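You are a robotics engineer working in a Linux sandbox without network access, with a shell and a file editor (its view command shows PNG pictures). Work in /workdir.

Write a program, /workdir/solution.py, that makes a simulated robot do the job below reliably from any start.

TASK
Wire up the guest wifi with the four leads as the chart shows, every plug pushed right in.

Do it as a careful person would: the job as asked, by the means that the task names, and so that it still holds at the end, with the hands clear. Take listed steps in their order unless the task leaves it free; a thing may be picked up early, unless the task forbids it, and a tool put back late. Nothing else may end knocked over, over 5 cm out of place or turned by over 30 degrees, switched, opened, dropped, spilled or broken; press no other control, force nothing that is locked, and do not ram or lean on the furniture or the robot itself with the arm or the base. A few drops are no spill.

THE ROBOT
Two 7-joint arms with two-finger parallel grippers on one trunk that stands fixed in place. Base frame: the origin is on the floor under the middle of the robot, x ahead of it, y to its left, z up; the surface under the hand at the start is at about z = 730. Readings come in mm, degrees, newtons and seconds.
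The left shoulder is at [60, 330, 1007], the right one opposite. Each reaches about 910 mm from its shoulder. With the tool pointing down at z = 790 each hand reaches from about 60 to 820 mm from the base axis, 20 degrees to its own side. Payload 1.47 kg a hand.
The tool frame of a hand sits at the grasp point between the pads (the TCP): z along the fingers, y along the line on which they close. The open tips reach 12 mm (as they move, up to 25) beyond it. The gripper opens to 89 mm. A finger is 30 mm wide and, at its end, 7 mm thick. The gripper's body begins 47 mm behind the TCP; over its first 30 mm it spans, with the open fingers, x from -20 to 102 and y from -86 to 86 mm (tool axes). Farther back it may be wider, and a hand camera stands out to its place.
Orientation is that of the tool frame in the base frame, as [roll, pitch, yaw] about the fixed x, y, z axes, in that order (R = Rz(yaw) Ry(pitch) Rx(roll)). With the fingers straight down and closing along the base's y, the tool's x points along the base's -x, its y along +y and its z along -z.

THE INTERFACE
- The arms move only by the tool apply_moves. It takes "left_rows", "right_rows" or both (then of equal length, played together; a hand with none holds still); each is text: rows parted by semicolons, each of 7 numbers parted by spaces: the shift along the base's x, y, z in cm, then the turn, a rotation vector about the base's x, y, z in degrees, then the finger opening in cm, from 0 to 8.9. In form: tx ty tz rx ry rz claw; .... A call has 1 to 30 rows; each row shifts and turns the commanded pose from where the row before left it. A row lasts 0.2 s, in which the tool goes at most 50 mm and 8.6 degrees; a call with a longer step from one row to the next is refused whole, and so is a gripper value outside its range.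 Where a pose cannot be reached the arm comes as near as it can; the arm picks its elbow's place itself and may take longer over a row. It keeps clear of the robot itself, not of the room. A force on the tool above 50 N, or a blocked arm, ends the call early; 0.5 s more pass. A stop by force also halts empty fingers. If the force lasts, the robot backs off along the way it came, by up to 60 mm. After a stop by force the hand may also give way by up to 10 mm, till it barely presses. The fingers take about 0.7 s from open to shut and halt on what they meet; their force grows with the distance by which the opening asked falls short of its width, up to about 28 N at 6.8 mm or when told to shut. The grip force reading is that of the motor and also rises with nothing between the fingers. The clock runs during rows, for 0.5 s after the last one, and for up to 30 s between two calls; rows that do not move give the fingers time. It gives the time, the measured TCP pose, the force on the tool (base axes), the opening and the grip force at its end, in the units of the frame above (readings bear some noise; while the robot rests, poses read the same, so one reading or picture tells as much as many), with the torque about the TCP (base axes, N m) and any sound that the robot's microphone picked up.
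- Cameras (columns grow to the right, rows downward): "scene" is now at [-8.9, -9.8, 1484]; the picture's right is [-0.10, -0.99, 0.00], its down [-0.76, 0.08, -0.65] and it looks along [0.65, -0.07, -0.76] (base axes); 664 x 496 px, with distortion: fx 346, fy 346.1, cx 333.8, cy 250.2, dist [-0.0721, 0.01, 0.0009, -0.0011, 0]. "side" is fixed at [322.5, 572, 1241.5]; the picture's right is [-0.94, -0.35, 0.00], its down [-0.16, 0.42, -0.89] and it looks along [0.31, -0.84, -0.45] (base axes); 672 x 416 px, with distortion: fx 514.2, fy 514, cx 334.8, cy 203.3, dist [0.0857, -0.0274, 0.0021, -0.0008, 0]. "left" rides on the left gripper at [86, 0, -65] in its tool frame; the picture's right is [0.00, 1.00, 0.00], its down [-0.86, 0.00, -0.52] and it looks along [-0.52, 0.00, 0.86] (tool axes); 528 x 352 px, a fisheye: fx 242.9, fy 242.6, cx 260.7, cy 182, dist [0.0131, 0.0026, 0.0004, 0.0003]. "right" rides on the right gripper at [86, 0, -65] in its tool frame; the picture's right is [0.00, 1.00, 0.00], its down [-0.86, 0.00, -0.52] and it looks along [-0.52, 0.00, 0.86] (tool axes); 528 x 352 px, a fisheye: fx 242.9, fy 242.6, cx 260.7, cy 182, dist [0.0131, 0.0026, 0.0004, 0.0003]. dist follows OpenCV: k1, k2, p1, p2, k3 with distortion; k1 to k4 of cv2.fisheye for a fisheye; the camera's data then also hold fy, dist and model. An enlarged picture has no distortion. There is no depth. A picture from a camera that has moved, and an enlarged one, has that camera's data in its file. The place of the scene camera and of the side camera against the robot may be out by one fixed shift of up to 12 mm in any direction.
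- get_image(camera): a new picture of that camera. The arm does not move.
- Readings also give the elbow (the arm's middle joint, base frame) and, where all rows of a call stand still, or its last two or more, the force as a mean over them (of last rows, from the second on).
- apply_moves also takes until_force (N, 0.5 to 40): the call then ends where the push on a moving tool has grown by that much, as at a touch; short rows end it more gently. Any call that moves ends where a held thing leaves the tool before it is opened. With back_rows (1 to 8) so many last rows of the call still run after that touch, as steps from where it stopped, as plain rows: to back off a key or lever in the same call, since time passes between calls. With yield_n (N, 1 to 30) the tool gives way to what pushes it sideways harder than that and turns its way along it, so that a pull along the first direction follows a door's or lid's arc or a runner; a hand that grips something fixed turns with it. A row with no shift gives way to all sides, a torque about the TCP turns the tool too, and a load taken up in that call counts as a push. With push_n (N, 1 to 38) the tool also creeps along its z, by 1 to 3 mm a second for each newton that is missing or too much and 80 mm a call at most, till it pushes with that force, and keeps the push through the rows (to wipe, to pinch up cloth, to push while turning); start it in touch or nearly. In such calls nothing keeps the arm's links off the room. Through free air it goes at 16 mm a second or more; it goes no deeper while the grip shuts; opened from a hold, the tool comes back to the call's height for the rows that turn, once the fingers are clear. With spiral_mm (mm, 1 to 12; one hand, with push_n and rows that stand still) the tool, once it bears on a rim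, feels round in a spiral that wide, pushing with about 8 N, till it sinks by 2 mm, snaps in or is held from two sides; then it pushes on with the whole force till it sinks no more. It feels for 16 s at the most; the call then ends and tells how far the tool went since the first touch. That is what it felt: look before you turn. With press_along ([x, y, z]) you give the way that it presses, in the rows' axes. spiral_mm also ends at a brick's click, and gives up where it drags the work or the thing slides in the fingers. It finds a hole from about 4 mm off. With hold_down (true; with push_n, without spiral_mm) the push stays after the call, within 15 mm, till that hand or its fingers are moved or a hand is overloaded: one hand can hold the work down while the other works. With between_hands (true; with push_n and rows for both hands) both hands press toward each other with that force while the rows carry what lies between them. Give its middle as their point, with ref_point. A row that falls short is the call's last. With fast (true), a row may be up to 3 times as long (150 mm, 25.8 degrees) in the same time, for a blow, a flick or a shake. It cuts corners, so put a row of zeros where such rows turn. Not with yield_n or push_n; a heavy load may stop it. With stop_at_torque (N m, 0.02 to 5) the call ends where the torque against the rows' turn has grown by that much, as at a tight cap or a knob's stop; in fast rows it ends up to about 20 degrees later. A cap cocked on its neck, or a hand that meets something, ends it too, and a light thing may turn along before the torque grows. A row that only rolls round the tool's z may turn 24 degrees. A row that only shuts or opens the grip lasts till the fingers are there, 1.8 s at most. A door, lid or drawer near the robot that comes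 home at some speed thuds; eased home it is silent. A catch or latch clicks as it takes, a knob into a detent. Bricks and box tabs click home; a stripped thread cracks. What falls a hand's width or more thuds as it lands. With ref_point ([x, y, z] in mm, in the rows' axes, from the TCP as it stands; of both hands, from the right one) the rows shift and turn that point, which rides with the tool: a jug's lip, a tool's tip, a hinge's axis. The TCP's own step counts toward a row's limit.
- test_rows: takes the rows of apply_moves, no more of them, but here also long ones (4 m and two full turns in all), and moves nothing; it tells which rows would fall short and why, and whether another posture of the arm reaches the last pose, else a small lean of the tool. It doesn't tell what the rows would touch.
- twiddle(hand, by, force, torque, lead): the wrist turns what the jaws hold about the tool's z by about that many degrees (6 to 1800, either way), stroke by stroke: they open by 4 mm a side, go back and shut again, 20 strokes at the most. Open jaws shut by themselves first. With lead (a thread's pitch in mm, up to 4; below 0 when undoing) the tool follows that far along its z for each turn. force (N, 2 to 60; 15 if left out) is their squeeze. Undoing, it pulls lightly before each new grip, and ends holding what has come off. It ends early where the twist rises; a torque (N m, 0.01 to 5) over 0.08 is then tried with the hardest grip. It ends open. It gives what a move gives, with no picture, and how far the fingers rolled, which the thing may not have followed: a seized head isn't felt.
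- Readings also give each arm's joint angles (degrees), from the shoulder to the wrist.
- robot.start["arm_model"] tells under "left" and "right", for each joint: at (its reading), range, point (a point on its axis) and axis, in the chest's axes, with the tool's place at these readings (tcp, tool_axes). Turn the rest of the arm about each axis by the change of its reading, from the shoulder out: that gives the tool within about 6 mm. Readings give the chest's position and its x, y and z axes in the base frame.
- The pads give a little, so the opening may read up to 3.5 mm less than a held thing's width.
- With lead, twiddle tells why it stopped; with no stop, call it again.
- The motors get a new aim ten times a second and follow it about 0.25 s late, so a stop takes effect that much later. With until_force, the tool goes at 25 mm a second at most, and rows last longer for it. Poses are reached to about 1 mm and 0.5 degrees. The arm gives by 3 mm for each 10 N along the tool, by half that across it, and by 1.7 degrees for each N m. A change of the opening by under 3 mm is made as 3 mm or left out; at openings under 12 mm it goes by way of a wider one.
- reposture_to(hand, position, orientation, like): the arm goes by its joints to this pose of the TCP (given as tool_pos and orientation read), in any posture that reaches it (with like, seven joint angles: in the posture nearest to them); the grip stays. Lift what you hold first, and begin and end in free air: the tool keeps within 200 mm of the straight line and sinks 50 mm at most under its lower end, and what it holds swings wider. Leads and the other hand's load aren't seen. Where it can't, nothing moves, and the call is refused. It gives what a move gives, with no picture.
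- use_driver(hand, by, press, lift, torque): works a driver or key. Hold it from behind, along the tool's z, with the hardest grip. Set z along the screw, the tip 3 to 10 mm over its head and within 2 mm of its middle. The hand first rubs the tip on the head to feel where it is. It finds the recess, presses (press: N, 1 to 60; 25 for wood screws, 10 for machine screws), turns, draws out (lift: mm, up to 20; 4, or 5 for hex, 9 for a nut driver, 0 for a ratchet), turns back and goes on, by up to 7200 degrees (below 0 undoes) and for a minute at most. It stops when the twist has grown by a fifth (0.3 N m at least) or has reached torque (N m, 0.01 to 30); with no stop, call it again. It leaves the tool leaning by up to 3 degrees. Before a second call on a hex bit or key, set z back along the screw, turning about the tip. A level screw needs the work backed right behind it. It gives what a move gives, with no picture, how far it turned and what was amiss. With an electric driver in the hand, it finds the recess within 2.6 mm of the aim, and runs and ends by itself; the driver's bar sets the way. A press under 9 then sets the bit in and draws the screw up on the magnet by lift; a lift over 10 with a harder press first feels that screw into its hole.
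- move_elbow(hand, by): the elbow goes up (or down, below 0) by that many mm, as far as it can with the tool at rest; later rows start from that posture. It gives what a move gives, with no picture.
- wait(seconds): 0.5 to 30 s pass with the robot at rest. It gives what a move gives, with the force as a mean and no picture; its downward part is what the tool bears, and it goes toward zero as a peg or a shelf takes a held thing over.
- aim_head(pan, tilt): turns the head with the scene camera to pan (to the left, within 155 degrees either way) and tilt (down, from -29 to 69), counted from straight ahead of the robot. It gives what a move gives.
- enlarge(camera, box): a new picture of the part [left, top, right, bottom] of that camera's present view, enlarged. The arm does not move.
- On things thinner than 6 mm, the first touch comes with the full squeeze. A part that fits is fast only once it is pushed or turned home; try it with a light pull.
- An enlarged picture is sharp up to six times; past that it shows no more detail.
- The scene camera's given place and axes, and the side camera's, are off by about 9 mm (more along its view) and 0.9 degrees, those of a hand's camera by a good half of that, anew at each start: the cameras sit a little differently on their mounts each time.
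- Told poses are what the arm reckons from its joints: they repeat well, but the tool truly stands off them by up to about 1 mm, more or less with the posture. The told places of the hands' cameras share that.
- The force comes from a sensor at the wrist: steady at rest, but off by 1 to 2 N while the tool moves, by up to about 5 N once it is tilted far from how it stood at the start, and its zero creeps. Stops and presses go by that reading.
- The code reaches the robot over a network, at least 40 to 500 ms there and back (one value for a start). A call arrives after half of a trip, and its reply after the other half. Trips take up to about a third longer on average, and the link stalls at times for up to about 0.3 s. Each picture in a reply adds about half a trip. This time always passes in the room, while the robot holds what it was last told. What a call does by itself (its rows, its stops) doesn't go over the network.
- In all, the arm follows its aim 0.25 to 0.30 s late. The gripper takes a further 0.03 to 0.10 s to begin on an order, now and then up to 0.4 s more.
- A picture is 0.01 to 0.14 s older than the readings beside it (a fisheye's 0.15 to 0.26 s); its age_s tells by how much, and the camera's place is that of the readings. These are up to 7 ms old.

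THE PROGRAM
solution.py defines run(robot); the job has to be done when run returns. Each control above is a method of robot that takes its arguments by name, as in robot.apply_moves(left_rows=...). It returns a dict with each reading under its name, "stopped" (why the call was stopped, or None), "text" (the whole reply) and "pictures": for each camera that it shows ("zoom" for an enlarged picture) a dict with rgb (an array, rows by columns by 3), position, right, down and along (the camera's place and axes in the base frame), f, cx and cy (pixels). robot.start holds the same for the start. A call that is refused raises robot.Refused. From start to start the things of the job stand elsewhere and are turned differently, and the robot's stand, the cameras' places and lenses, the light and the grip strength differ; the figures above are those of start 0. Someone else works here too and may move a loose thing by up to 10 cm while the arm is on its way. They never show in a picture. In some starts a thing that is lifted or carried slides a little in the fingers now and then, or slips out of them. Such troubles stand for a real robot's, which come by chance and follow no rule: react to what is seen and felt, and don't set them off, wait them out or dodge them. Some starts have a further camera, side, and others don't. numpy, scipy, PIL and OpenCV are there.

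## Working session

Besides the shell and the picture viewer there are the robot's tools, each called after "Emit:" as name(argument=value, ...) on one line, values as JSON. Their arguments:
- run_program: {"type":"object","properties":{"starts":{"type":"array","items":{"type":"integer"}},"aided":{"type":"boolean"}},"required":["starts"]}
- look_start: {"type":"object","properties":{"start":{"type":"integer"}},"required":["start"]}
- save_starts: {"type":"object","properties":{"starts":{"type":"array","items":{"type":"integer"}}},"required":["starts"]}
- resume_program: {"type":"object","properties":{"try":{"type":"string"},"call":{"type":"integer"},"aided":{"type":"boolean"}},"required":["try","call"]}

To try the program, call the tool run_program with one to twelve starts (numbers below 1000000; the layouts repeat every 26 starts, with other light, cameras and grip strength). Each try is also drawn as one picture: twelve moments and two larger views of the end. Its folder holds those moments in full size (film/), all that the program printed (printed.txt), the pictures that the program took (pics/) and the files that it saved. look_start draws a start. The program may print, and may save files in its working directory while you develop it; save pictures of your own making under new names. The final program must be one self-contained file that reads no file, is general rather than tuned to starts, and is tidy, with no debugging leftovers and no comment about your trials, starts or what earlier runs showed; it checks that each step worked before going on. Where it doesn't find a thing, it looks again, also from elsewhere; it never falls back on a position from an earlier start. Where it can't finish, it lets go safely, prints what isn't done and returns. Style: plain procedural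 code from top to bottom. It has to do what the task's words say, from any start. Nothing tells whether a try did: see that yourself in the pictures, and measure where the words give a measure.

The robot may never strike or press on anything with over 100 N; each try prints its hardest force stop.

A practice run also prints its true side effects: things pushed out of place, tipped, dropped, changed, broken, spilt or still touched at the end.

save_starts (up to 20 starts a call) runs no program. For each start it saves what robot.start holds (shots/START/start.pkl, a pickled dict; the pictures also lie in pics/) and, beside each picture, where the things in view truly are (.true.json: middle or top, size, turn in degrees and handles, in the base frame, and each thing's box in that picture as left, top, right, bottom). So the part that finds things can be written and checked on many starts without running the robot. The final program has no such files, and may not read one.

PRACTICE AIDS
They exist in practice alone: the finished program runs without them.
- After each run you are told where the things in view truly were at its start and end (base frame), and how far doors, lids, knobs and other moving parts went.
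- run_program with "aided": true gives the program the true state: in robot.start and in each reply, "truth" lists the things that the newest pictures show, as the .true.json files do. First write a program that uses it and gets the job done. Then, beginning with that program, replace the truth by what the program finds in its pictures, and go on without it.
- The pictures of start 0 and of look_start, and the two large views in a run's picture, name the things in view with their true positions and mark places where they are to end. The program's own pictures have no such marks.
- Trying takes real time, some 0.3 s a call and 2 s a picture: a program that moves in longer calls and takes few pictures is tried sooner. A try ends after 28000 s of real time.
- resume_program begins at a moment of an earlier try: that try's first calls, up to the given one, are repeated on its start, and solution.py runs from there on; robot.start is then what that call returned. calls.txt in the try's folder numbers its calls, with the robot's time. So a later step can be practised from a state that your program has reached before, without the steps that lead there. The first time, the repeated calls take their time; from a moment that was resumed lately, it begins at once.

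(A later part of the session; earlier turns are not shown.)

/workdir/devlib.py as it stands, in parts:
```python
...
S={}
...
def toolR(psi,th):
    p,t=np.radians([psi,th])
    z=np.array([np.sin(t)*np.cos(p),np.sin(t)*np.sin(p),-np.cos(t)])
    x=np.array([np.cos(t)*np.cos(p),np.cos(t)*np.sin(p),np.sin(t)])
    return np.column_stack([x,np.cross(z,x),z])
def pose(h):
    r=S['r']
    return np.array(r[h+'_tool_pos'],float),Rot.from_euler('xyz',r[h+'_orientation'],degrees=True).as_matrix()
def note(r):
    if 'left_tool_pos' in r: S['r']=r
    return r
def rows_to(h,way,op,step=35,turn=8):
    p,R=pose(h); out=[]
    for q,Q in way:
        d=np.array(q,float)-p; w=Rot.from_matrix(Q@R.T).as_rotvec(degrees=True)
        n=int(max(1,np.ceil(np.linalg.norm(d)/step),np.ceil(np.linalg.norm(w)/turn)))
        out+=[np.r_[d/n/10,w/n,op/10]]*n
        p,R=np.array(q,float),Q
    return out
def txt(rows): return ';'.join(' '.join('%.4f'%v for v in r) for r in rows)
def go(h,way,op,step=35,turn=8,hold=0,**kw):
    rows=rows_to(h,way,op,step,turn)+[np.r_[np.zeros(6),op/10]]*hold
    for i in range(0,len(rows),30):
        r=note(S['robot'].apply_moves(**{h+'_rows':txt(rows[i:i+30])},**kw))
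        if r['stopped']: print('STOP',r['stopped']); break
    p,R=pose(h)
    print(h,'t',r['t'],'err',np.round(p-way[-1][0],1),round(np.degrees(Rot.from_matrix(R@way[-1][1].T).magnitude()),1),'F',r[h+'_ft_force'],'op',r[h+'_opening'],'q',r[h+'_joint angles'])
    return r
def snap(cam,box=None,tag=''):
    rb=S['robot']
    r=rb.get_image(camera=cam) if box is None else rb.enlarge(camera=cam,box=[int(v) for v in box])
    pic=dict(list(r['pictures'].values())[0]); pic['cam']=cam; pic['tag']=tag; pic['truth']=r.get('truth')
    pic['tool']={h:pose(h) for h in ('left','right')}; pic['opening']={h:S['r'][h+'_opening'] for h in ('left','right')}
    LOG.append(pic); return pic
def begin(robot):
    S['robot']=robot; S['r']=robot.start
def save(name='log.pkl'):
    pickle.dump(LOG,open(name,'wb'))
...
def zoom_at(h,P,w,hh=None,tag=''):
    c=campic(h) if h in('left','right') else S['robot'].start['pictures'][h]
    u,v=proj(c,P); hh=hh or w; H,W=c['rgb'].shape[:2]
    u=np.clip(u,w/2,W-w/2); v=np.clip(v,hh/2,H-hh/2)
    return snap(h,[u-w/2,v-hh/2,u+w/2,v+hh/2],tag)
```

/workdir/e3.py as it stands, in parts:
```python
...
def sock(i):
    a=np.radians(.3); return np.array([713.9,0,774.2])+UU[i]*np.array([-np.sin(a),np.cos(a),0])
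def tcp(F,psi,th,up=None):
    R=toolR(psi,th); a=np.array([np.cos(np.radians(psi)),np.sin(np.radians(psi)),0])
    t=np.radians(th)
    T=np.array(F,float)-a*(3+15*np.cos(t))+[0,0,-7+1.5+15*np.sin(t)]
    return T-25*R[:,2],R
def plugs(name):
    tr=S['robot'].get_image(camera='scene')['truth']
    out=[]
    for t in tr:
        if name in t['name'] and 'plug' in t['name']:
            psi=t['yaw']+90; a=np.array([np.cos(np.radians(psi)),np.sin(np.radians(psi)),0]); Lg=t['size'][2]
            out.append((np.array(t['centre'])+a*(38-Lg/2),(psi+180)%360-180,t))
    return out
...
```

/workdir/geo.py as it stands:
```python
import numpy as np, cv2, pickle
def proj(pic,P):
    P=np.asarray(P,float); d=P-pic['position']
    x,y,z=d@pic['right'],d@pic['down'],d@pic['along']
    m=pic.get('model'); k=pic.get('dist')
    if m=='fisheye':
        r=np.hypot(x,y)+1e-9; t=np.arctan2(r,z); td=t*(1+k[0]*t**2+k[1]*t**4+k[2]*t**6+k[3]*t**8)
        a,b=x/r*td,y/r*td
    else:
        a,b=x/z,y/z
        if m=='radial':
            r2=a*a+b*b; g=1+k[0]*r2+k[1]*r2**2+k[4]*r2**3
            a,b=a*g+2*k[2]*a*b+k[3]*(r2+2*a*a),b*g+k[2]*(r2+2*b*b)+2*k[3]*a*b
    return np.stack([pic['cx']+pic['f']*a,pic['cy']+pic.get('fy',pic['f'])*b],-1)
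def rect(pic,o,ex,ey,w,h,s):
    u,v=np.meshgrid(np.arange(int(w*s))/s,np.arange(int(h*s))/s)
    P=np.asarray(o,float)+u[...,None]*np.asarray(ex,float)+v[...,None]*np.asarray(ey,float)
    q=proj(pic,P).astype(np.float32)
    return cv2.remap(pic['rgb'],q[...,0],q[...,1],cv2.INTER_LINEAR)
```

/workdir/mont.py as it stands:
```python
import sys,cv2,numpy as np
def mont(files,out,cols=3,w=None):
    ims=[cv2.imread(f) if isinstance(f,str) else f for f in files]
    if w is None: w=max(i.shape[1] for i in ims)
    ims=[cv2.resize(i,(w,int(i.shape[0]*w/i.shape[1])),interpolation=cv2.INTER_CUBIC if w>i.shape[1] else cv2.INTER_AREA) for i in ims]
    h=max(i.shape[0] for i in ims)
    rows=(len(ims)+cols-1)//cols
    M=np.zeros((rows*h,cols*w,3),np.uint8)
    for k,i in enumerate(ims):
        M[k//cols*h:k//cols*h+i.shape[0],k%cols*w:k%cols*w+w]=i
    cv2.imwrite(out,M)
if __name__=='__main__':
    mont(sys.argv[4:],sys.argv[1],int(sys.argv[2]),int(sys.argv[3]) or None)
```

View /workdir/v/a.png

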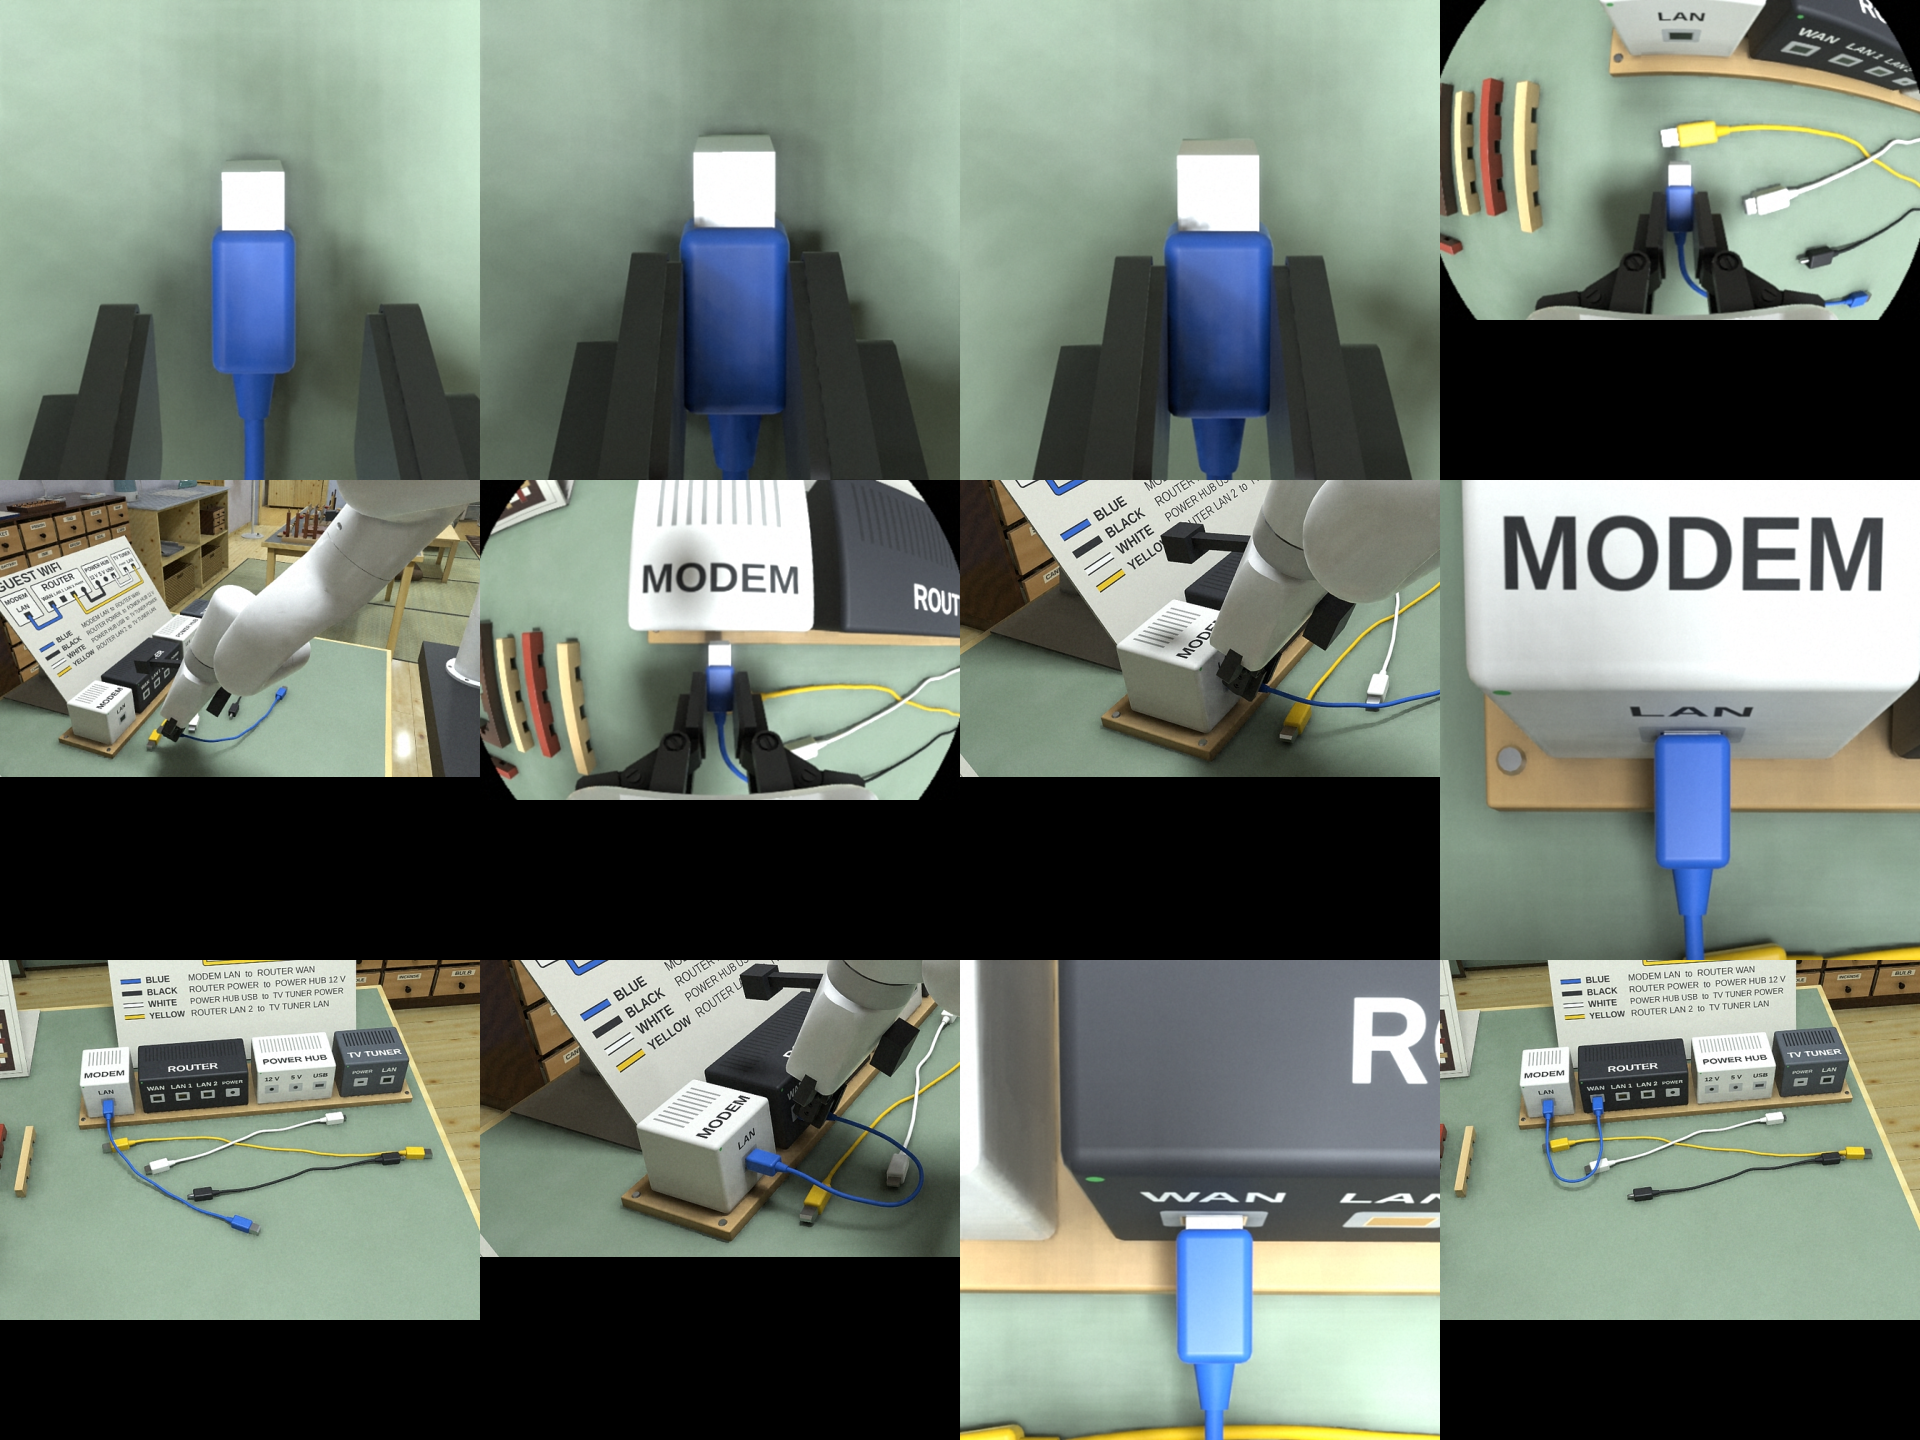

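```bash
cd /workdir; sed -n '1,/^def job/p' e3.py | head -n -1 | sed 's/713.9,0,774.2/714.8,0,775.5/' > e4.py; cat >> e4.py <<'E'
def extra(r): return [l for l in r['text'].split('\n') if not l.startswith(('left','right','chest','head pan','t:'))]
def settle(h,p,R,op):
    for k in range(3):
        e=p-pose(h)[0]
        if np.linalg.norm(e)<.35: break
        note(S['robot'].apply_moves(**{h+'_rows':txt(rows_to(h,[(p,R)],op)+[np.r_[np.zeros(6),op/10]]*2)}))
    return k,np.round(pose(h)[0]-p,1)
def job(h,F,psi,i,tip,offs,th=25):
    p,R=tcp(F,psi,th); up=np.array([0,0,1.])
    go(h,[(p+up*120,toolR(psi/2,th)),(p+up*40,R)],24,hold=2)
    go(h,[(p,R)],24,step=10,hold=2)
    go(h,[(p,R)],0,hold=4)
    go(h,[(p+up*60,R)],0,step=15,hold=2)
    zoom_at(h,F+up*60,100)
    q,Q=tcp(sock(i),.3,th); a=np.array([1,.005,0])
    go(h,[(q-a*85+up*20,Q),(q-a*45,Q)],0,step=25,hold=2)
    for off,kw in offs:
        off=np.array([0,*off])
        go(h,[(q-a*(tip+3)+off,Q)],0,step=20,hold=3)
        print('settle',settle(h,q-a*(tip+3)+off,Q,0)); t0=S['r']['t']
        r=note(S['robot'].apply_moves(**{h+'_rows':';'.join(['0 0 0 0 0 0 0']*kw.pop('n',3))},press_along=list(a),**kw))
        print('INS',off,kw,round(r['t']-t0,1),np.round(pose(h)[0]-q,1),r[h+'_orientation'],r[h+'_ft_force'],r[h+'_moment'],r['stopped'],extra(r))
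        p,R=pose(h)
        r=go(h,[(p-a*35,R)],0,step=5); print(extra(r))
    zoom_at(h,sock(i)-a*35,100)
    p,R=tcp(F,psi,th)
    go(h,[(q-a*85+up*20,Q),(p+up*40,R),(p+up*1,R)],0,step=25)
    go(h,[(p+up*1,R)],24,hold=2)
    go(h,[(p+up*100,R)],24,hold=2)
def run(robot):
    begin(robot)
    go('left',[([400,250,1000],toolR(270,0)),([420,250,1000],toolR(0,0)),([480,250,950],toolR(0,25))],89)
    go('right',[([400,-300,1000],toolR(90,0)),([420,-300,1000],toolR(0,0)),([400,-450,950],toolR(0,25))],89)
    def offs(): return [(o,dict(push_n=30,spiral_mm=4)) for o in ((0,0),(1.2,1.2),(-1.2,-1.2),(2.5,0),(0,2.5),(0,-2.5))]+[((1,-1),dict(push_n=30,yield_n=2,n=12))]
    F,psi,t=max(plugs('blue'),key=lambda x:x[0][1])
    job('left',F,psi,0,13,offs())
    go('left',[([480,300,950],toolR(0,25))],89)
    F,psi,t=plugs('small')[0]
    job('right',F,psi,8,6,offs())
    F,psi,t=max(plugs('black'),key=lambda x:x[0][1])
    job('right',F,psi,4,10,offs())
    save()
E
cat devlib.py e4.py > solution.py
```

```text
(no output)
```

Emit:
run_program(starts=[0], aided=true)

```text
start 0: the program ran to its end; ended at 388 s after 146 calls; force stops 2, the hardest at 67 N; side effects: none; picture: runs/008_start0/film.png
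truly, at the start (base frame, mm): blue lead middle [458.0, -95.0, 733.0]; blue network plug middle [423.0, 53.0, 737.0], turned 20.0 degrees; blue network plug middle [460.0, -247.0, 737.0], turned 176.0 degrees; black lead middle [568.0, -149.0, 733.0]; black round plug middle [547.0, -4.0, 737.0], turned 3.0 degrees; black round plug middle [582.0, -295.0, 737.0], turned -179.0 degrees; white lead middle [649.0, -83.0, 735.0]; white usb plug middle [608.0, 58.0, 737.0], turned 14.0 degrees; white small usb plug middle [675.0, -225.0, 737.0], turned -176.0 degrees; yellow lead middle [631.0, -108.0, 733.0]; yellow network plug middle [657.0, 121.0, 737.0], turned 9.0 degrees; yellow network plug middle [588.0, -336.0, 737.0], turned 172.0 degrees; short pale slat middle [640.0, 261.0, 740.0], turned -1.0 degrees; short red slat middle [650.0, 307.0, 740.0], turned 0.0 degrees; short pale slat middle [645.0, 353.0, 740.0], turned 1.0 degrees
truly, at the end (base frame, mm): blue lead middle [409.0, -82.0, 733.0]; blue network plug middle [425.0, 55.0, 737.0], turned -22.0 degrees; blue network plug middle [504.0, -152.0, 737.0], turned -85.0 degrees; black lead middle [596.0, -141.0, 749.0]; black round plug middle [700.0, -67.0, 776.0], turned -86.0 degrees; black round plug middle [559.0, -274.0, 737.0], turned 180.0 degrees; white lead middle [649.0, -83.0, 735.0]; white usb plug middle [608.0, 58.0, 737.0], turned 14.0 degrees; white small usb plug middle [675.0, -225.0, 737.0], turned -176.0 degrees; yellow lead middle [631.0, -108.0, 733.0]; yellow network plug middle [657.0, 121.0, 737.0], turned 9.0 degrees; yellow network plug middle [588.0, -337.0, 737.0], turned 172.0 degrees; short pale slat middle [640.0, 261.0, 740.0], turned -1.0 degrees; short red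 slat middle [650.0, 307.0, 740.0], turned 0.0 degrees; short pale slat middle [645.0, 353.0, 740.0], turned 1.0 degrees; short red slat middle [528.0, 470.0, 740.0], turned -90.0 degrees
)
INS [0.  0.  2.5] {'push_n': 30, 'spiral_mm': 4} 4.3 [-2.6  1.8  5.7] [178.1, -15.3, -0.4] [-3.0, 0.0, -0.2] [-0.05, 0.1, -0.02] stopped in row 3 (right hand): it sank and bears again, or is held from two sides; the commanded pose is now the measured one ['the right tool went since the first touch: [10.2, 1.3, 2.9]', 'stops so far: 2, the hardest at 67 N', 'stopped in row 3 (right hand): it sank and bears again, or is held from two sides; the commanded pose is now the measured one']
right t 361.1 err [ 0.4  0.4 -0.2] 0.1 F [0.2, 0.0, -0.2] op 16.0 q [39.9, 38.4, -15.9, 96.8, 1.4, 33.2, 27.9]
['stops so far: 2, the hardest at 67 N']
right t 362.9 err [-0.3 -0.1  0. ] 0.3 F [0.5, 0.5, 0.1] op 16.0 q [41.1, 40.1, -18.2, 101.0, -0.3, 18.2, 29.6]
settle (0, array([-0.3, -0.1,  0. ]))
INS [ 0.   0.  -2.5] {'push_n': 30, 'spiral_mm': 4} 4.7 [0.3 1.  2.9] [178.3, -15.2, 0.4] [-3.4, -0.4, 1.2] [0.01, 0.04, -0.01] stopped in row 3 (right hand): it sank and bears again, or is held from two sides; the commanded pose is now the measured one ['the right tool went since the first touch: [12.9, 0.8, 5.1]', 'heard: snap', 'stops so far: 2, the hardest at 67 N', 'stopped in row 3 (right hand): it sank and bears again, or is held from two sides; the commanded pose is now the measured one']
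right t 369.8 err [ 0.8 -0.2 -0.5] 0.1 F [0.4, -0.3, -0.1] op 16.0 q [38.4, 38.9, -14.7, 96.2, 1.1, 33.0, 26.9]
['heard: pop', 'stops so far: 2, the hardest at 67 N']
right t 371.5 err [-1.1  0.3  0.7] 0.4 F [0.0, 0.6, 0.1] op 16.0 q [41.5, 39.9, -18.4, 100.9, -1.5, 18.7, 30.7]
settle (2, array([-0.5,  1.7,  0.2]))
INS [ 0  1 -1] {'push_n': 30, 'yield_n': 2} 3.1 [-0.9  0.4  0.6] [179.5, -20.5, 0.5] [-28.3, -1.2, 2.7] [-0.11, 0.4, -0.09] None ['heard: snap', 'stops so far: 2, the hardest at 67 N']
STOP stopped in row 8 (right hand): the held thing left the tool; the commanded pose is now the measured one
right t 381.0 err [14.5 -4.4  7. ] 1.8 F [0.1, 0.1, 0.6] op 0.0 q [39.8, 37.8, -16.7, 101.0, -1.1, 22.8, 29.2]
['stops so far: 2, the hardest at 67 N', 'stopped in row 8 (right hand): the held thing left the tool; the commanded pose is now the measured one']
right t 385.3 err [0.6 0.1 0.6] 0.2 F [0.6, -0.2, 0.2] op 0.0 q [-12.5, 43.4, 41.9, 112.4, -8.0, 25.3, -67.3]
right t 386.6 err [-0.3  0.2  0.2] 0.4 F [0.5, 0.0, 0.6] op 23.9 q [-12.4, 43.2, 41.8, 112.7, -7.9, 24.9, -66.8]
right t 388.4 err [-0.3 -0.1 -0.4] 0.2 F [0.3, 0.1, 0.4] op 23.9 q [-19.2, 32.6, 50.5, 111.6, -2.2, 36.8, -67.0]
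```

```bash
cd /workdir; grep -E "INS|settle|STOP|^\['" runs/008_start0/printed.txt | cut -c1-420; python3 - <<'E'
from geo import *
from mont import mont
L=pickle.load(open('runs/008_start0/log.pkl','rb'))
mont([p['rgb'][...,::-1] for p in L],'v/a.png',6,330)
E
```

```text
settle (2, array([ 0.4, -0.3, -0.6]))
INS [0 0 0] {'push_n': 30, 'spiral_mm': 4} 4.8 [ 3.7 -0.2  1.5] [-179.0, -20.4, -0.4] [-0.7, -0.4, -0.7] [-0.01, 0.02, 0.0] stopped in row 3 (left hand): it sank and bears again, or is held from two sides; the commanded pose is now the measured one ['the left tool went since the first touch: [8.1, -0.1, 1.5]', 'heard: snap', 'stopped in row 3 (left hand): it sank and bears again, or is held from two sides; the comman
['heard: pop']
settle (0, array([0. , 0.3, 0.1]))
INS [0.  1.2 1.2] {'push_n': 30, 'spiral_mm': 4} 3.5 [3.8 0.2 1. ] [-179.8, -21.2, 0.0] [-2.5, -0.7, 1.0] [0.03, 0.07, -0.01] stopped in row 3 (left hand): it sank and bears again, or is held from two sides; the commanded pose is now the measured one ['the left tool went since the first touch: [14.2, -1.0, 0.5]', 'heard: snap', 'stopped in row 3 (left hand): it sank and bears again, or is held from two sides; the com
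['heard: pop']
settle (2, array([-0.3,  0.1, -0.8]))
INS [ 0.  -1.2 -1.2] {'push_n': 30, 'spiral_mm': 4} 4.3 [ 5.1 -0.2  1.2] [-179.0, -19.0, -0.3] [-0.6, -0.1, -0.3] [0.07, 0.04, 0.02] stopped in row 3 (left hand): it sank and bears again, or is held from two sides; the commanded pose is now the measured one ['the left tool went since the first touch: [11.2, 0.0, 2.5]', 'heard: snap', 'stopped in row 3 (left hand): it sank and bears again, or is held from two sides; t
['heard: pop']
settle (2, array([-0.2, -0.2, -0.5]))
INS [0.  2.5 0. ] {'push_n': 30, 'spiral_mm': 4} 18.1 [-1.4  0.1 -1.1] [179.8, -24.2, 0.4] [-9.0, 1.0, -1.6] [-0.01, 0.3, 0.0] None ['the left tool went since the first touch: [3.7, -0.3, 0.6]']
settle (2, array([ 0.4,  0.8, -0.7]))
INS [0.  0.  2.5] {'push_n': 30, 'spiral_mm': 4} 5.0 [5.5 0.  1.2] [-179.8, -19.6, -0.1] [-2.4, -0.5, -0.7] [0.0, 0.06, 0.01] stopped in row 3 (left hand): it sank and bears again, or is held from two sides; the commanded pose is now the measured one ['the left tool went since the first touch: [8.4, -0.2, 1.5]', 'heard: snap', 'stopped in row 3 (left hand): it sank and bears again, or is held from two sides; the comm
['heard: pop']
settle (1, array([ 0. ,  0.1, -0.1]))
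INS [ 0.   0.  -2.5] {'push_n': 30, 'spiral_mm': 4} 4.6 [ 5.8 -0.3  0.7] [-179.2, -19.8, -0.2] [-3.0, 0.1, 0.7] [0.09, 0.03, -0.08] stopped in row 3 (left hand): it sank and bears again, or is held from two sides; the commanded pose is now the measured one ['the left tool went since the first touch: [9.5, -0.2, 2.6]', 'heard: snap', 'stopped in row 3 (left hand): it sank and bears again, or is held from two sides; th
['heard: pop']
settle (0, array([-0.2,  0.1,  0. ]))
INS [ 0  1 -1] {'push_n': 30, 'yield_n': 2} 3.1 [ 5.3 -0.2 -0.2] [-179.6, -21.0, -0.1] [-26.8, 0.0, 1.9] [0.12, 0.21, -0.1] None ['heard: snap']
['heard: pop']
STOP stopped in row 2 (right hand): the force on the tool passed its limit at 67 N (the readings are from after the stop); the commanded pose is now the measured one
settle (2, array([-0.5, -0.1, -0.2]))
INS [0 0 0] {'push_n': 30, 'spiral_mm': 4} 9.9 [ 1.1 -8.7  1.5] [-178.4, -24.5, -0.9] [-6.3, -1.9, -0.1] [-0.04, 0.16, -0.04] None ['the right tool went since the first touch: [0.0, -8.7, 1.7]', 'stops so far: 1, the hardest at 67 N']
['stops so far: 1, the hardest at 67 N']
settle (2, array([-0.3, -0.6,  0.1]))
INS [0.  1.2 1.2] {'push_n': 30, 'spiral_mm': 4} 9.1 [  1. -10.   0.] [-178.9, -24.5, -0.3] [-5.5, -1.3, -0.7] [-0.04, 0.18, -0.05] None ['the right tool went since the first touch: [0.0, -10.7, -1.0]', 'stops so far: 1, the hardest at 67 N']
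['stops so far: 1, the hardest at 67 N']
settle (2, array([-0.2, -0. ,  0.3]))
INS [ 0.  -1.2 -1.2] {'push_n': 30, 'spiral_mm': 4} 10.0 [  1.1 -10.7  -5.9] [180.0, -24.5, 0.3] [-3.8, -0.3, -1.3] [-0.06, 0.15, -0.04] None ['the right tool went since the first touch: [0.0, -9.8, -5.1]', 'stops so far: 1, the hardest at 67 N']
['stops so far: 1, the hardest at 67 N']
settle (0, array([-0.1, -0.2,  0.2]))
INS [0.  2.5 0. ] {'push_n': 30, 'spiral_mm': 4} 9.6 [ 0.8 -7.6 -4.6] [180.0, -24.7, 0.1] [-3.4, -1.5, 1.6] [0.0, 0.12, -0.02] None ['the right tool went since the first touch: [-0.1, -10.1, -4.4]', 'stops so far: 1, the hardest at 67 N']
['stops so far: 1, the hardest at 67 N']
settle (2, array([-0.2,  0.4,  0.4]))
INS [0.  0.  2.5] {'push_n': 30, 'spiral_mm': 4} 8.9 [  1.  -10.7   0.9] [-179.3, -24.6, 0.3] [-4.5, 0.3, 1.4] [-0.04, 0.11, -0.02] None ['the right tool went since the first touch: [0.1, -10.5, -1.2]', 'stops so far: 1, the hardest at 67 N']
['stops so far: 1, the hardest at 67 N']
settle (2, array([-0.1,  0.4, -0.1]))
INS [ 0.   0.  -2.5] {'push_n': 30, 'spiral_mm': 4} 9.5 [ 1.  -6.8 -8.8] [179.5, -24.9, 0.2] [-4.5, -0.8, 2.4] [-0.02, 0.11, -0.04] None ['the right tool went since the first touch: [-0.1, -7.1, -6.6]', 'stops so far: 1, the hardest at 67 N']
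['stops so far: 1, the hardest at 67 N']
settle (2, array([ 0.3, -0.1,  0.7]))
INS [ 0  1 -1] {'push_n': 30, 'yield_n': 2} 3.1 [2.2 0.6 1.2] [-179.9, -20.2, 0.5] [-29.1, -0.1, 3.2] [-0.03, 0.47, -0.04] None ['stops so far: 1, the hardest at 67 N']
['stops so far: 1, the hardest at 67 N']
STOP stopped in row 2 (right hand): the force on the tool passed its limit at 65 N (the readings are from after the stop); the commanded pose is now the measured one
settle (2, array([ 0.1,  0.1, -0.7]))
INS [0 0 0] {'push_n': 30, 'spiral_mm': 4} 12.4 [-2.9  0.2  5. ] [179.0, -15.2, 0.7] [-0.1, 0.5, -0.4] [-0.06, 0.06, -0.04] stopped in row 3 (right hand): it sank and bears again, or is held from two sides; the commanded pose is now the measured one ['the right tool went since the first touch: [7.2, 0.2, 5.4]', 'stops so far: 2, the hardest at 67 N', 'stopped in row 3 (right hand): it sank and bears again, or is held
['stops so far: 2, the hardest at 67 N']
settle (2, array([-0.1, -0.1,  0.3]))
INS [0.  1.2 1.2] {'push_n': 30, 'spiral_mm': 4} 17.3 [-8.3 -1.3  0.7] [-178.6, -25.2, 0.5] [-10.8, 4.9, 9.2] [0.05, 0.04, 0.16] None ['the right tool went since the first touch: [1.5, -1.8, 0.4]', 'stops so far: 2, the hardest at 67 N']
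['stops so far: 2, the hardest at 67 N']
settle (2, array([ 0.6,  0.3, -0.2]))
INS [ 0.  -1.2 -1.2] {'push_n': 30, 'spiral_mm': 4} 9.3 [-2.6 -0.4  5.4] [-179.7, -15.4, 0.7] [-1.1, 0.6, 0.3] [-0.03, 0.03, -0.02] stopped in row 3 (right hand): it sank and bears again, or is held from two sides; the commanded pose is now the measured one ['the right tool went since the first touch: [9.1, 0.3, 6.8]', 'stops so far: 2, the hardest at 67 N', 'stopped in row 3 (right hand): it sank and bears again, or
['stops so far: 2, the hardest at 67 N']
settle (2, array([ 0.2, -1.7, -0.1]))
INS [0.  2.5 0. ] {'push_n': 30, 'spiral_mm': 4} 6.9 [-2.9 -2.8  5.2] [-176.6, -15.6, 1.9] [0.1, -0.2, -0.1] [-0.09, 0.06, -0.05] stopped in row 3 (right hand): it sank and bears again, or is held from two sides; the commanded pose is now the measured one ['the right tool went since the first touch: [8.3, -3.5, 5.3]', 'stops so far: 2, the hardest at 67 N', 'stopped in row 3 (right hand): it sank and bears again, or 
['stops so far: 2, the hardest at 67 N']
settle (2, array([-0.1,  0.5,  0. ]))
INS [0.  0.  2.5] {'push_n': 30, 'spiral_mm': 4} 4.3 [-2.6  1.8  5.7] [178.1, -15.3, -0.4] [-3.0, 0.0, -0.2] [-0.05, 0.1, -0.02] stopped in row 3 (right hand): it sank and bears again, or is held from two sides; the commanded pose is now the measured one ['the right tool went since the first touch: [10.2, 1.3, 2.9]', 'stops so far: 2, the hardest at 67 N', 'stopped in row 3 (right hand): it sank and bears again, or i
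['stops so far: 2, the hardest at 67 N']
settle (0, array([-0.3, -0.1,  0. ]))
INS [ 0.   0.  -2.5] {'push_n': 30, 'spiral_mm': 4} 4.7 [0.3 1.  2.9] [178.3, -15.2, 0.4] [-3.4, -0.4, 1.2] [0.01, 0.04, -0.01] stopped in row 3 (right hand): it sank and bears again, or is held from two sides; the commanded pose is now the measured one ['the right tool went since the first touch: [12.9, 0.8, 5.1]', 'heard: snap', 'stops so far: 2, the hardest at 67 N', 'stopped in row 3 (right hand): it sank and bea
['heard: pop', 'stops so far: 2, the hardest at 67 N']
settle (2, array([-0.5,  1.7,  0.2]))
INS [ 0  1 -1] {'push_n': 30, 'yield_n': 2} 3.1 [-0.9  0.4  0.6] [179.5, -20.5, 0.5] [-28.3, -1.2, 2.7] [-0.11, 0.4, -0.09] None ['heard: snap', 'stops so far: 2, the hardest at 67 N']
STOP stopped in row 8 (right hand): the held thing left the tool; the commanded pose is now the measured one
['stops so far: 2, the hardest at 67 N', 'stopped in row 8 (right hand): the held thing left the tool; the commanded pose is now the measured one']
```

View /workdir/v/a.png

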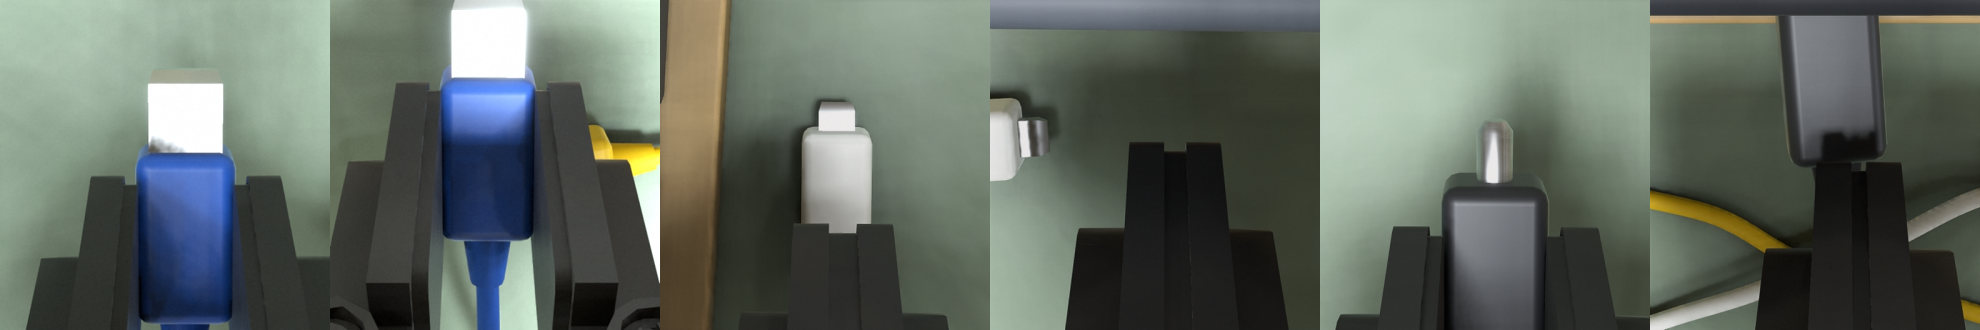

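```bash
cd /workdir; grep -B3 -A2 "passed its limit at" runs/008_start0/printed.txt | grep -v "^\['" | cut -c1-200
sed -n '1,/^def job/p' e4.py | head -n -1 > e5.py; cat >> e5.py <<'E'
def run(robot):
    begin(robot)
    go('left',[([400,250,1000],toolR(270,0)),([420,250,1000],toolR(0,0)),([480,250,950],toolR(0,25))],89)
    go('right',[([400,-300,1000],toolR(90,0)),([420,-300,1000],toolR(0,0)),([400,-450,950],toolR(0,25))],89)
    go('left',[([620,100,800],toolR(0,45))],24,hold=3)
    for k,row in enumerate(['0 0 0','0.2 0 0','0.2 0 0','0.2 0 0','0 0 0','0 0.05 0','0 0.05 0','0 0 0.05','0 0 0.05','-2 0 0 0 0 0 2.4;2 0 0','0 2 0 0 0 0 2.4;0 -2 0','0 0 2 0 0 0 2.4;0 0 -2']):
        r=note(robot.apply_moves(left_rows=row+' 0 0 0 2.4;0 0 0 0 0 0 2.4;0 0 0 0 0 0 2.4'))
        print(row,r['left_tool_pos'],r['left_orientation'])
        snap('left',[180,20,340,140],'jit')
    go('left',[([430,0,860],toolR(0,0))],24,hold=3)
    snap('side',[200,100,560,416],'g'); snap('scene',[230,230,400,380],'g')
    go('left',[([430,0,860],toolR(70,0))],24,hold=3)
    snap('side',[200,100,560,416],'g'); snap('scene',[230,230,400,380],'g')
    go('left',[([430,0,860],toolR(-20,0))],16,hold=3)
    snap('side',[200,100,560,416],'g')
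    go('left',[([430,0,860],toolR(0,90))],24,hold=3)
    snap('side',[200,100,560,416],'g'); snap('scene',[230,230,400,380],'g')
    save()
E
cat devlib.py e5.py > solution.py
```

```text
left t 126.4 err [-0.2  0.7 -0.5] 0.4 F [0.3, -0.7, 0.6] op 88.7 q [-20.2, -25.2, 25.8, 151.5, 18.4, 27.7, -9.1]
right t 131.1 err [ 0.1 -0.2 -0.7] 0.2 F [0.1, 0.1, 0.2] op 23.9 q [30.7, 47.1, -17.2, 80.0, -13.4, 61.0, 111.4]
right t 133.0 err [ 4.1  0.5 26.1] 5.1 F [-23.9, -5.8, 39.1] op 20.3 q [31.2, 46.0, -17.8, 85.4, -14.0, 52.3, 113.8]
STOP stopped in row 2 (right hand): the force on the tool passed its limit at 67 N (the readings are from after the stop); the commanded pose is now the measured one
right t 134.1 err [14.5  2.  26.1] 4.9 F [-4.1, -0.5, 2.7] op 0.0 q [30.9, 47.9, -17.9, 82.0, -13.7, 54.0, 113.6]
right t 135.8 err [ 0.5 -0.7 -0.2] 0.9 F [0.3, 0.3, 0.1] op 0.0 q [30.9, 46.4, -17.6, 77.7, -13.0, 64.9, 110.0]
--
right t 249.9 err [14.7 -1.1  7.6] 2.4 F [0.0, 0.4, 0.2] op 0.0 q [-0.8, 28.7, 5.5, 115.3, -15.0, 13.9, 17.2]
right t 254.1 err [ 3.5  1.4 22.6] 4.2 F [-20.1, -4.2, 35.2] op 0.0 q [37.7, 48.8, -26.7, 84.4, -4.9, 52.8, 108.7]
STOP stopped in row 2 (right hand): the force on the tool passed its limit at 65 N (the readings are from after the stop); the commanded pose is now the measured one
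right t 255.2 err [ 1.8  1.6 20.3] 6.9 F [-0.3, -0.1, -0.5] op 0.7 q [38.8, 46.9, -27.3, 88.8, -5.2, 48.0, 110.2]
right t 256.8 err [-0.2 -0.4  0.6] 1.9 F [0.2, 0.1, -0.4] op 23.9 q [37.0, 45.9, -27.2, 74.7, -5.6, 70.1, 103.9]
```

Emit:
run_program(starts=[0])

```text
start 0: the program ran to its end; ended at 50 s after 38 calls; force stops 0; side effects: none; picture: runs/009_start0/film.png
truly, at the start (base frame, mm): blue lead middle [458.0, -95.0, 733.0]; blue network plug middle [423.0, 53.0, 737.0], turned 20.0 degrees; blue network plug middle [460.0, -247.0, 737.0], turned 176.0 degrees; black lead middle [568.0, -149.0, 733.0]; black round plug middle [547.0, -4.0, 737.0], turned 3.0 degrees; black round plug middle [582.0, -295.0, 737.0], turned -179.0 degrees; white lead middle [649.0, -83.0, 735.0]; white usb plug middle [608.0, 58.0, 737.0], turned 14.0 degrees; white small usb plug middle [675.0, -225.0, 737.0], turned -176.0 degrees; yellow lead middle [631.0, -108.0, 733.0]; yellow network plug middle [657.0, 121.0, 737.0], turned 9.0 degrees; yellow network plug middle [588.0, -336.0, 737.0], turned 172.0 degrees; short pale slat middle [640.0, 261.0, 740.0], turned -1.0 degrees; short red slat middle [650.0, 307.0, 740.0], turned 0.0 degrees; short pale slat middle [645.0, 353.0, 740.0], turned 1.0 degrees
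truly, at the end (base frame, mm): blue lead middle [458.0, -95.0, 733.0]; blue network plug middle [423.0, 53.0, 737.0], turned 20.0 degrees; blue network plug middle [460.0, -247.0, 737.0], turned 176.0 degrees; black lead middle [568.0, -149.0, 733.0]; black round plug middle [547.0, -4.0, 737.0], turned 3.0 degrees; black round plug middle [582.0, -295.0, 737.0], turned -179.0 degrees; white lead middle [649.0, -83.0, 735.0]; white usb plug middle [608.0, 58.0, 737.0], turned 14.0 degrees; white small usb plug middle [675.0, -225.0, 737.0], turned -176.0 degrees; yellow lead middle [631.0, -108.0, 733.0]; yellow network plug middle [657.0, 121.0, 737.0], turned 9.0 degrees; yellow network plug middle [588.0, -336.0, 737.0], turned 172.0 degrees; short pale slat middle [640.0, 261.0, 740.0], turned -1.0 degrees; short red slat middle [650.0, 307.0, 740.0], turned 0.0 degrees; short pale slat middle [645.0, 353.0, 740.0], turned 1.0 degrees
left t 6.4 err [ 0.9 -0.3  0.9] 0.3 F [-0.2, -0.4, 0.1] op 88.7 q [-4.6, -22.2, 17.3, 150.1, 2.1, 26.9, 11.1]
right t 12.9 err [ 0.6  0.4 -0.9] 0.4 F [0.0, 0.5, 0.4] op 88.7 q [14.8, -45.7, -40.4, 159.4, -31.0, 37.4, -0.7]
left t 16.0 err [0.2 0.4 0.4] 0.4 F [-0.4, 0.0, 0.2] op 23.9 q [-15.8, 36.5, 43.0, 117.9, -115.4, 35.3, 116.9]
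0 0 0 [620.1, 100.4, 800.5] [179.8, -45.1, 0.4]
0.2 0 0 [622.6, 100.0, 800.5] [179.8, -45.1, 0.5]
0.2 0 0 [623.6, 100.0, 800.5] [179.8, -45.1, 0.4]
0.2 0 0 [625.7, 99.8, 800.4] [179.8, -45.0, 0.5]
0 0 0 [625.7, 99.8, 800.5] [179.8, -45.1, 0.4]
0 0.05 0 [625.6, 100.7, 800.5] [179.8, -45.1, 0.4]
0 0.05 0 [625.6, 100.7, 800.5] [179.8, -45.1, 0.4]
0 0 0.05 [625.6, 100.7, 800.5] [179.8, -45.1, 0.4]
0 0 0.05 [625.8, 101.7, 801.5] [179.8, -45.1, 0.4]
-2 0 0 0 0 0 2.4;2 0 0 [625.7, 101.2, 801.0] [179.7, -45.0, 0.4]
0 2 0 0 0 0 2.4;0 -2 0 [625.8, 101.1, 801.3] [179.7, -45.0, 0.4]
0 0 2 0 0 0 2.4;0 0 -2 [625.9, 101.1, 800.9] [179.7, -45.0, 0.4]
left t 37.8 err [-0.5  0.4  0.5] 0.4 F [-0.1, -0.4, 0.3] op 23.9 q [-23.3, 33.7, 72.0, 118.0, -38.9, 56.9, 68.7]
left t 41.4 err [ 0.9  0.6 -0.8] 0.1 F [-0.1, -0.4, 0.5] op 23.9 q [-13.6, 23.4, 59.1, 119.0, -25.9, 51.4, 130.1]
left t 45.6 err [-0.1 -0.9  0.3] 0.3 F [0.2, -0.4, 0.2] op 16.0 q [-24.4, 36.9, 74.4, 117.3, -42.4, 59.2, 51.6]
left t 49.6 err [-0.5  0.1  0.4] 0.4 F [0.4, 0.3, -0.1] op 23.9 q [20.4, 36.9, 47.2, 141.7, -124.5, 106.3, 156.7]
```

```bash
cd /workdir; python3 - <<'E'
from geo import *
from mont import mont
L=pickle.load(open('runs/009_start0/log.pkl','rb'))
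J=[p for p in L if p['tag']=='jit']
g=lambda p:cv2.GaussianBlur(rect(p,[714.8,150,800],[0,-1,0],[0,0,-1],110,45,6).astype(np.float32).mean(2),(0,0),1)
g0=g(J[0])
for p in J:
    q=dict(p); 
    for k in('position','right','down','along'): q[k]=J[0][k]
    o=[]
    for pp in (p,q):
        W=np.eye(2,3,dtype=np.float32); cv2.findTransformECC(g0[20:,20:-20],g(pp)[20:,20:-20],W,cv2.MOTION_TRANSLATION); o.append(np.round(W[:,2]/6,2))
    print(np.round(p['position']-J[0]['position'],1),'with told pose',o[0],'fixed pose',o[1])
mont([p['rgb'][...,::-1] for p in L if p['tag']=='g'],'v/a.png',4,500)
E
```

```text
[0. 0. 0.] with told pose [-0.  0.] fixed pose [-0.  0.]
[ 2.2 -0.3  0.4] with told pose [ 0.03 -0.36] fixed pose [0.69 3.74]
[ 3.  -0.2  0.3] with told pose [-0.19 -0.25] fixed pose [1.07 5.08]
[ 5.4 -0.7  0.2] with told pose [ 0.03 -0.32] fixed pose [-0.02  0.36]
[ 5.4 -0.7  0.3] with told pose [ 0.05 -0.32] fixed pose [-0.02  0.29]
[5.7 0.3 0.3] with told pose [-0.09 -0.63] fixed pose [0.1  0.07]
[5.7 0.3 0.3] with told pose [-0.11 -0.65] fixed pose [0.07 0.09]
[5.7 0.3 0.3] with told pose [-0.1  -0.64] fixed pose [0.11 0.13]
[5.7 1.  1.3] with told pose [ 0.12 -0.7 ] fixed pose [ 0.33 -3.56]
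[5.7 0.7 0.8] with told pose [ 0.09 -0.54] fixed pose [-0.04 -4.98]
[5.6 0.7 0.9] with told pose [ 0.04 -0.36] fixed pose [-0.12 -4.91]
[5.8 0.7 0.7] with told pose [ 0.05 -0.63] fixed pose [ 0.1 -0.6]
```

View /workdir/v/a.png

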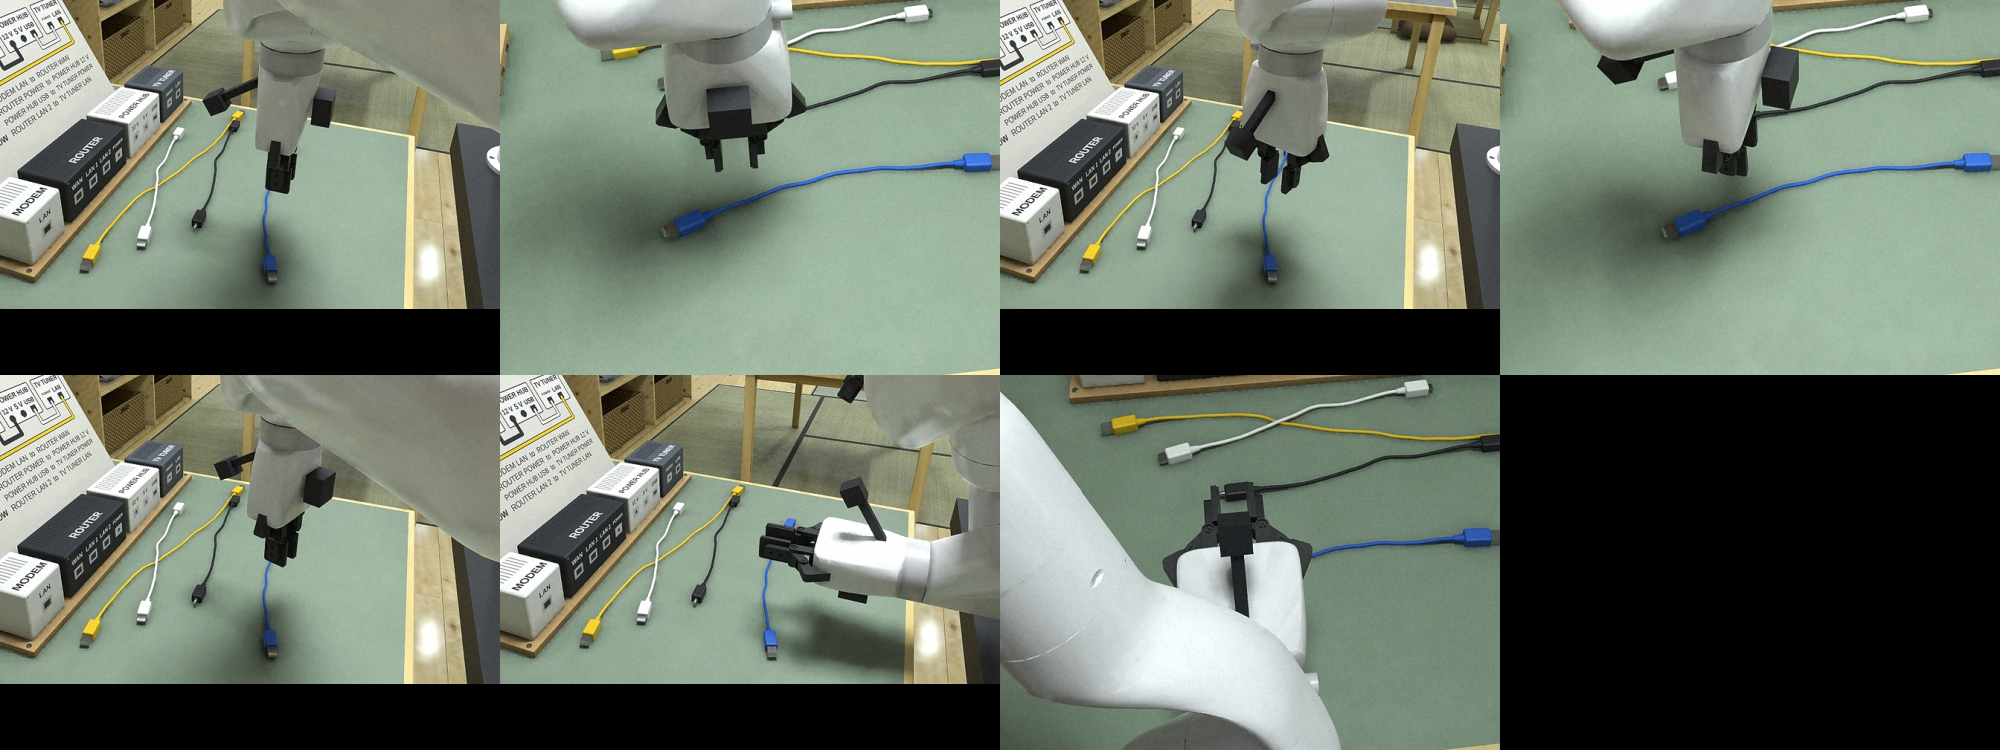

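```bash
cd /workdir; cat >> geo.py <<'E'
from scipy.spatial.transform import Rotation as Rot
def fixed(p,c):
    t,R=p['tool'][p['cam']]; q=dict(p); c=np.asarray(c,float); D=R@Rot.from_rotvec(c[3:],degrees=True).as_matrix()@R.T
    q['position']=p['position']+R@c[:3]
    for k in('right','down','along'): q[k]=D@p[k]
    return q
def grid(im,s,x0,dx,y0,dy,step=10,lab=2):
    im=np.ascontiguousarray(im[...,::-1]); h,w=im.shape[:2]; o=im.copy()
    for k in range(0,int(w/s)+1,step):
        cv2.line(o,(int(k*s),0),(int(k*s),h),(0,0,255),1)
        if k//step%lab==0: cv2.putText(im,str(int(x0+dx*k)),(int(k*s)+1,12),0,.4,(0,255,255))
    for k in range(0,int(h/s)+1,step):
        cv2.line(o,(0,int(k*s)),(w,int(k*s)),(0,0,255),1)
        if k//step%lab==0: cv2.putText(im,str(int(y0+dy*k)),(0,int(k*s)+4),0,.4,(0,255,255))
    return cv2.addWeighted(im,.75,o,.25,0)
E
python3 - <<'E'
from geo import *
from mont import mont
L=[p for p in pickle.load(open('runs/006_start0/log.pkl','rb')) if p['tag']=='cal']
cal={'left':[-.44,-.57,-6.04,.31,.38,.08],'right':[6.5,-2.1,6.2,.29,-1.31,-.49]}
a=np.radians(.3); e=np.array([-np.sin(a),np.cos(a),0])
ims=[]
for j,y in ((1,190),(9,40),(13,-80),(17,-190)):
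    ims.append(grid(rect(fixed(L[j],cal[L[j]['cam']]),np.array([713.9,0,830])+e*y,-e,[0,0,-1],200,100,4),4,y,-1,830,-1))
G=[p for p in pickle.load(open('runs/009_start0/log.pkl','rb')) if p['tag']=='g']
ims.append(grid(rect(G[6],[470,100,860],[0,-1,0],[-1,0,0],200,180,4),4,100,-1,40,-1))
ims.append(grid(rect(G[0],[560,0,1020],[-1,0,0],[0,0,-1],240,210,3.33),3.33,130,-1,-160,1))
cv2.imwrite('v/a.png',np.vstack([np.hstack(ims[:2]),np.hstack(ims[2:4]),np.hstack([ims[4][:699],np.pad(ims[5],((0,0),(0,1),(0,0)))])]))
E
```

```text
(no output)
```

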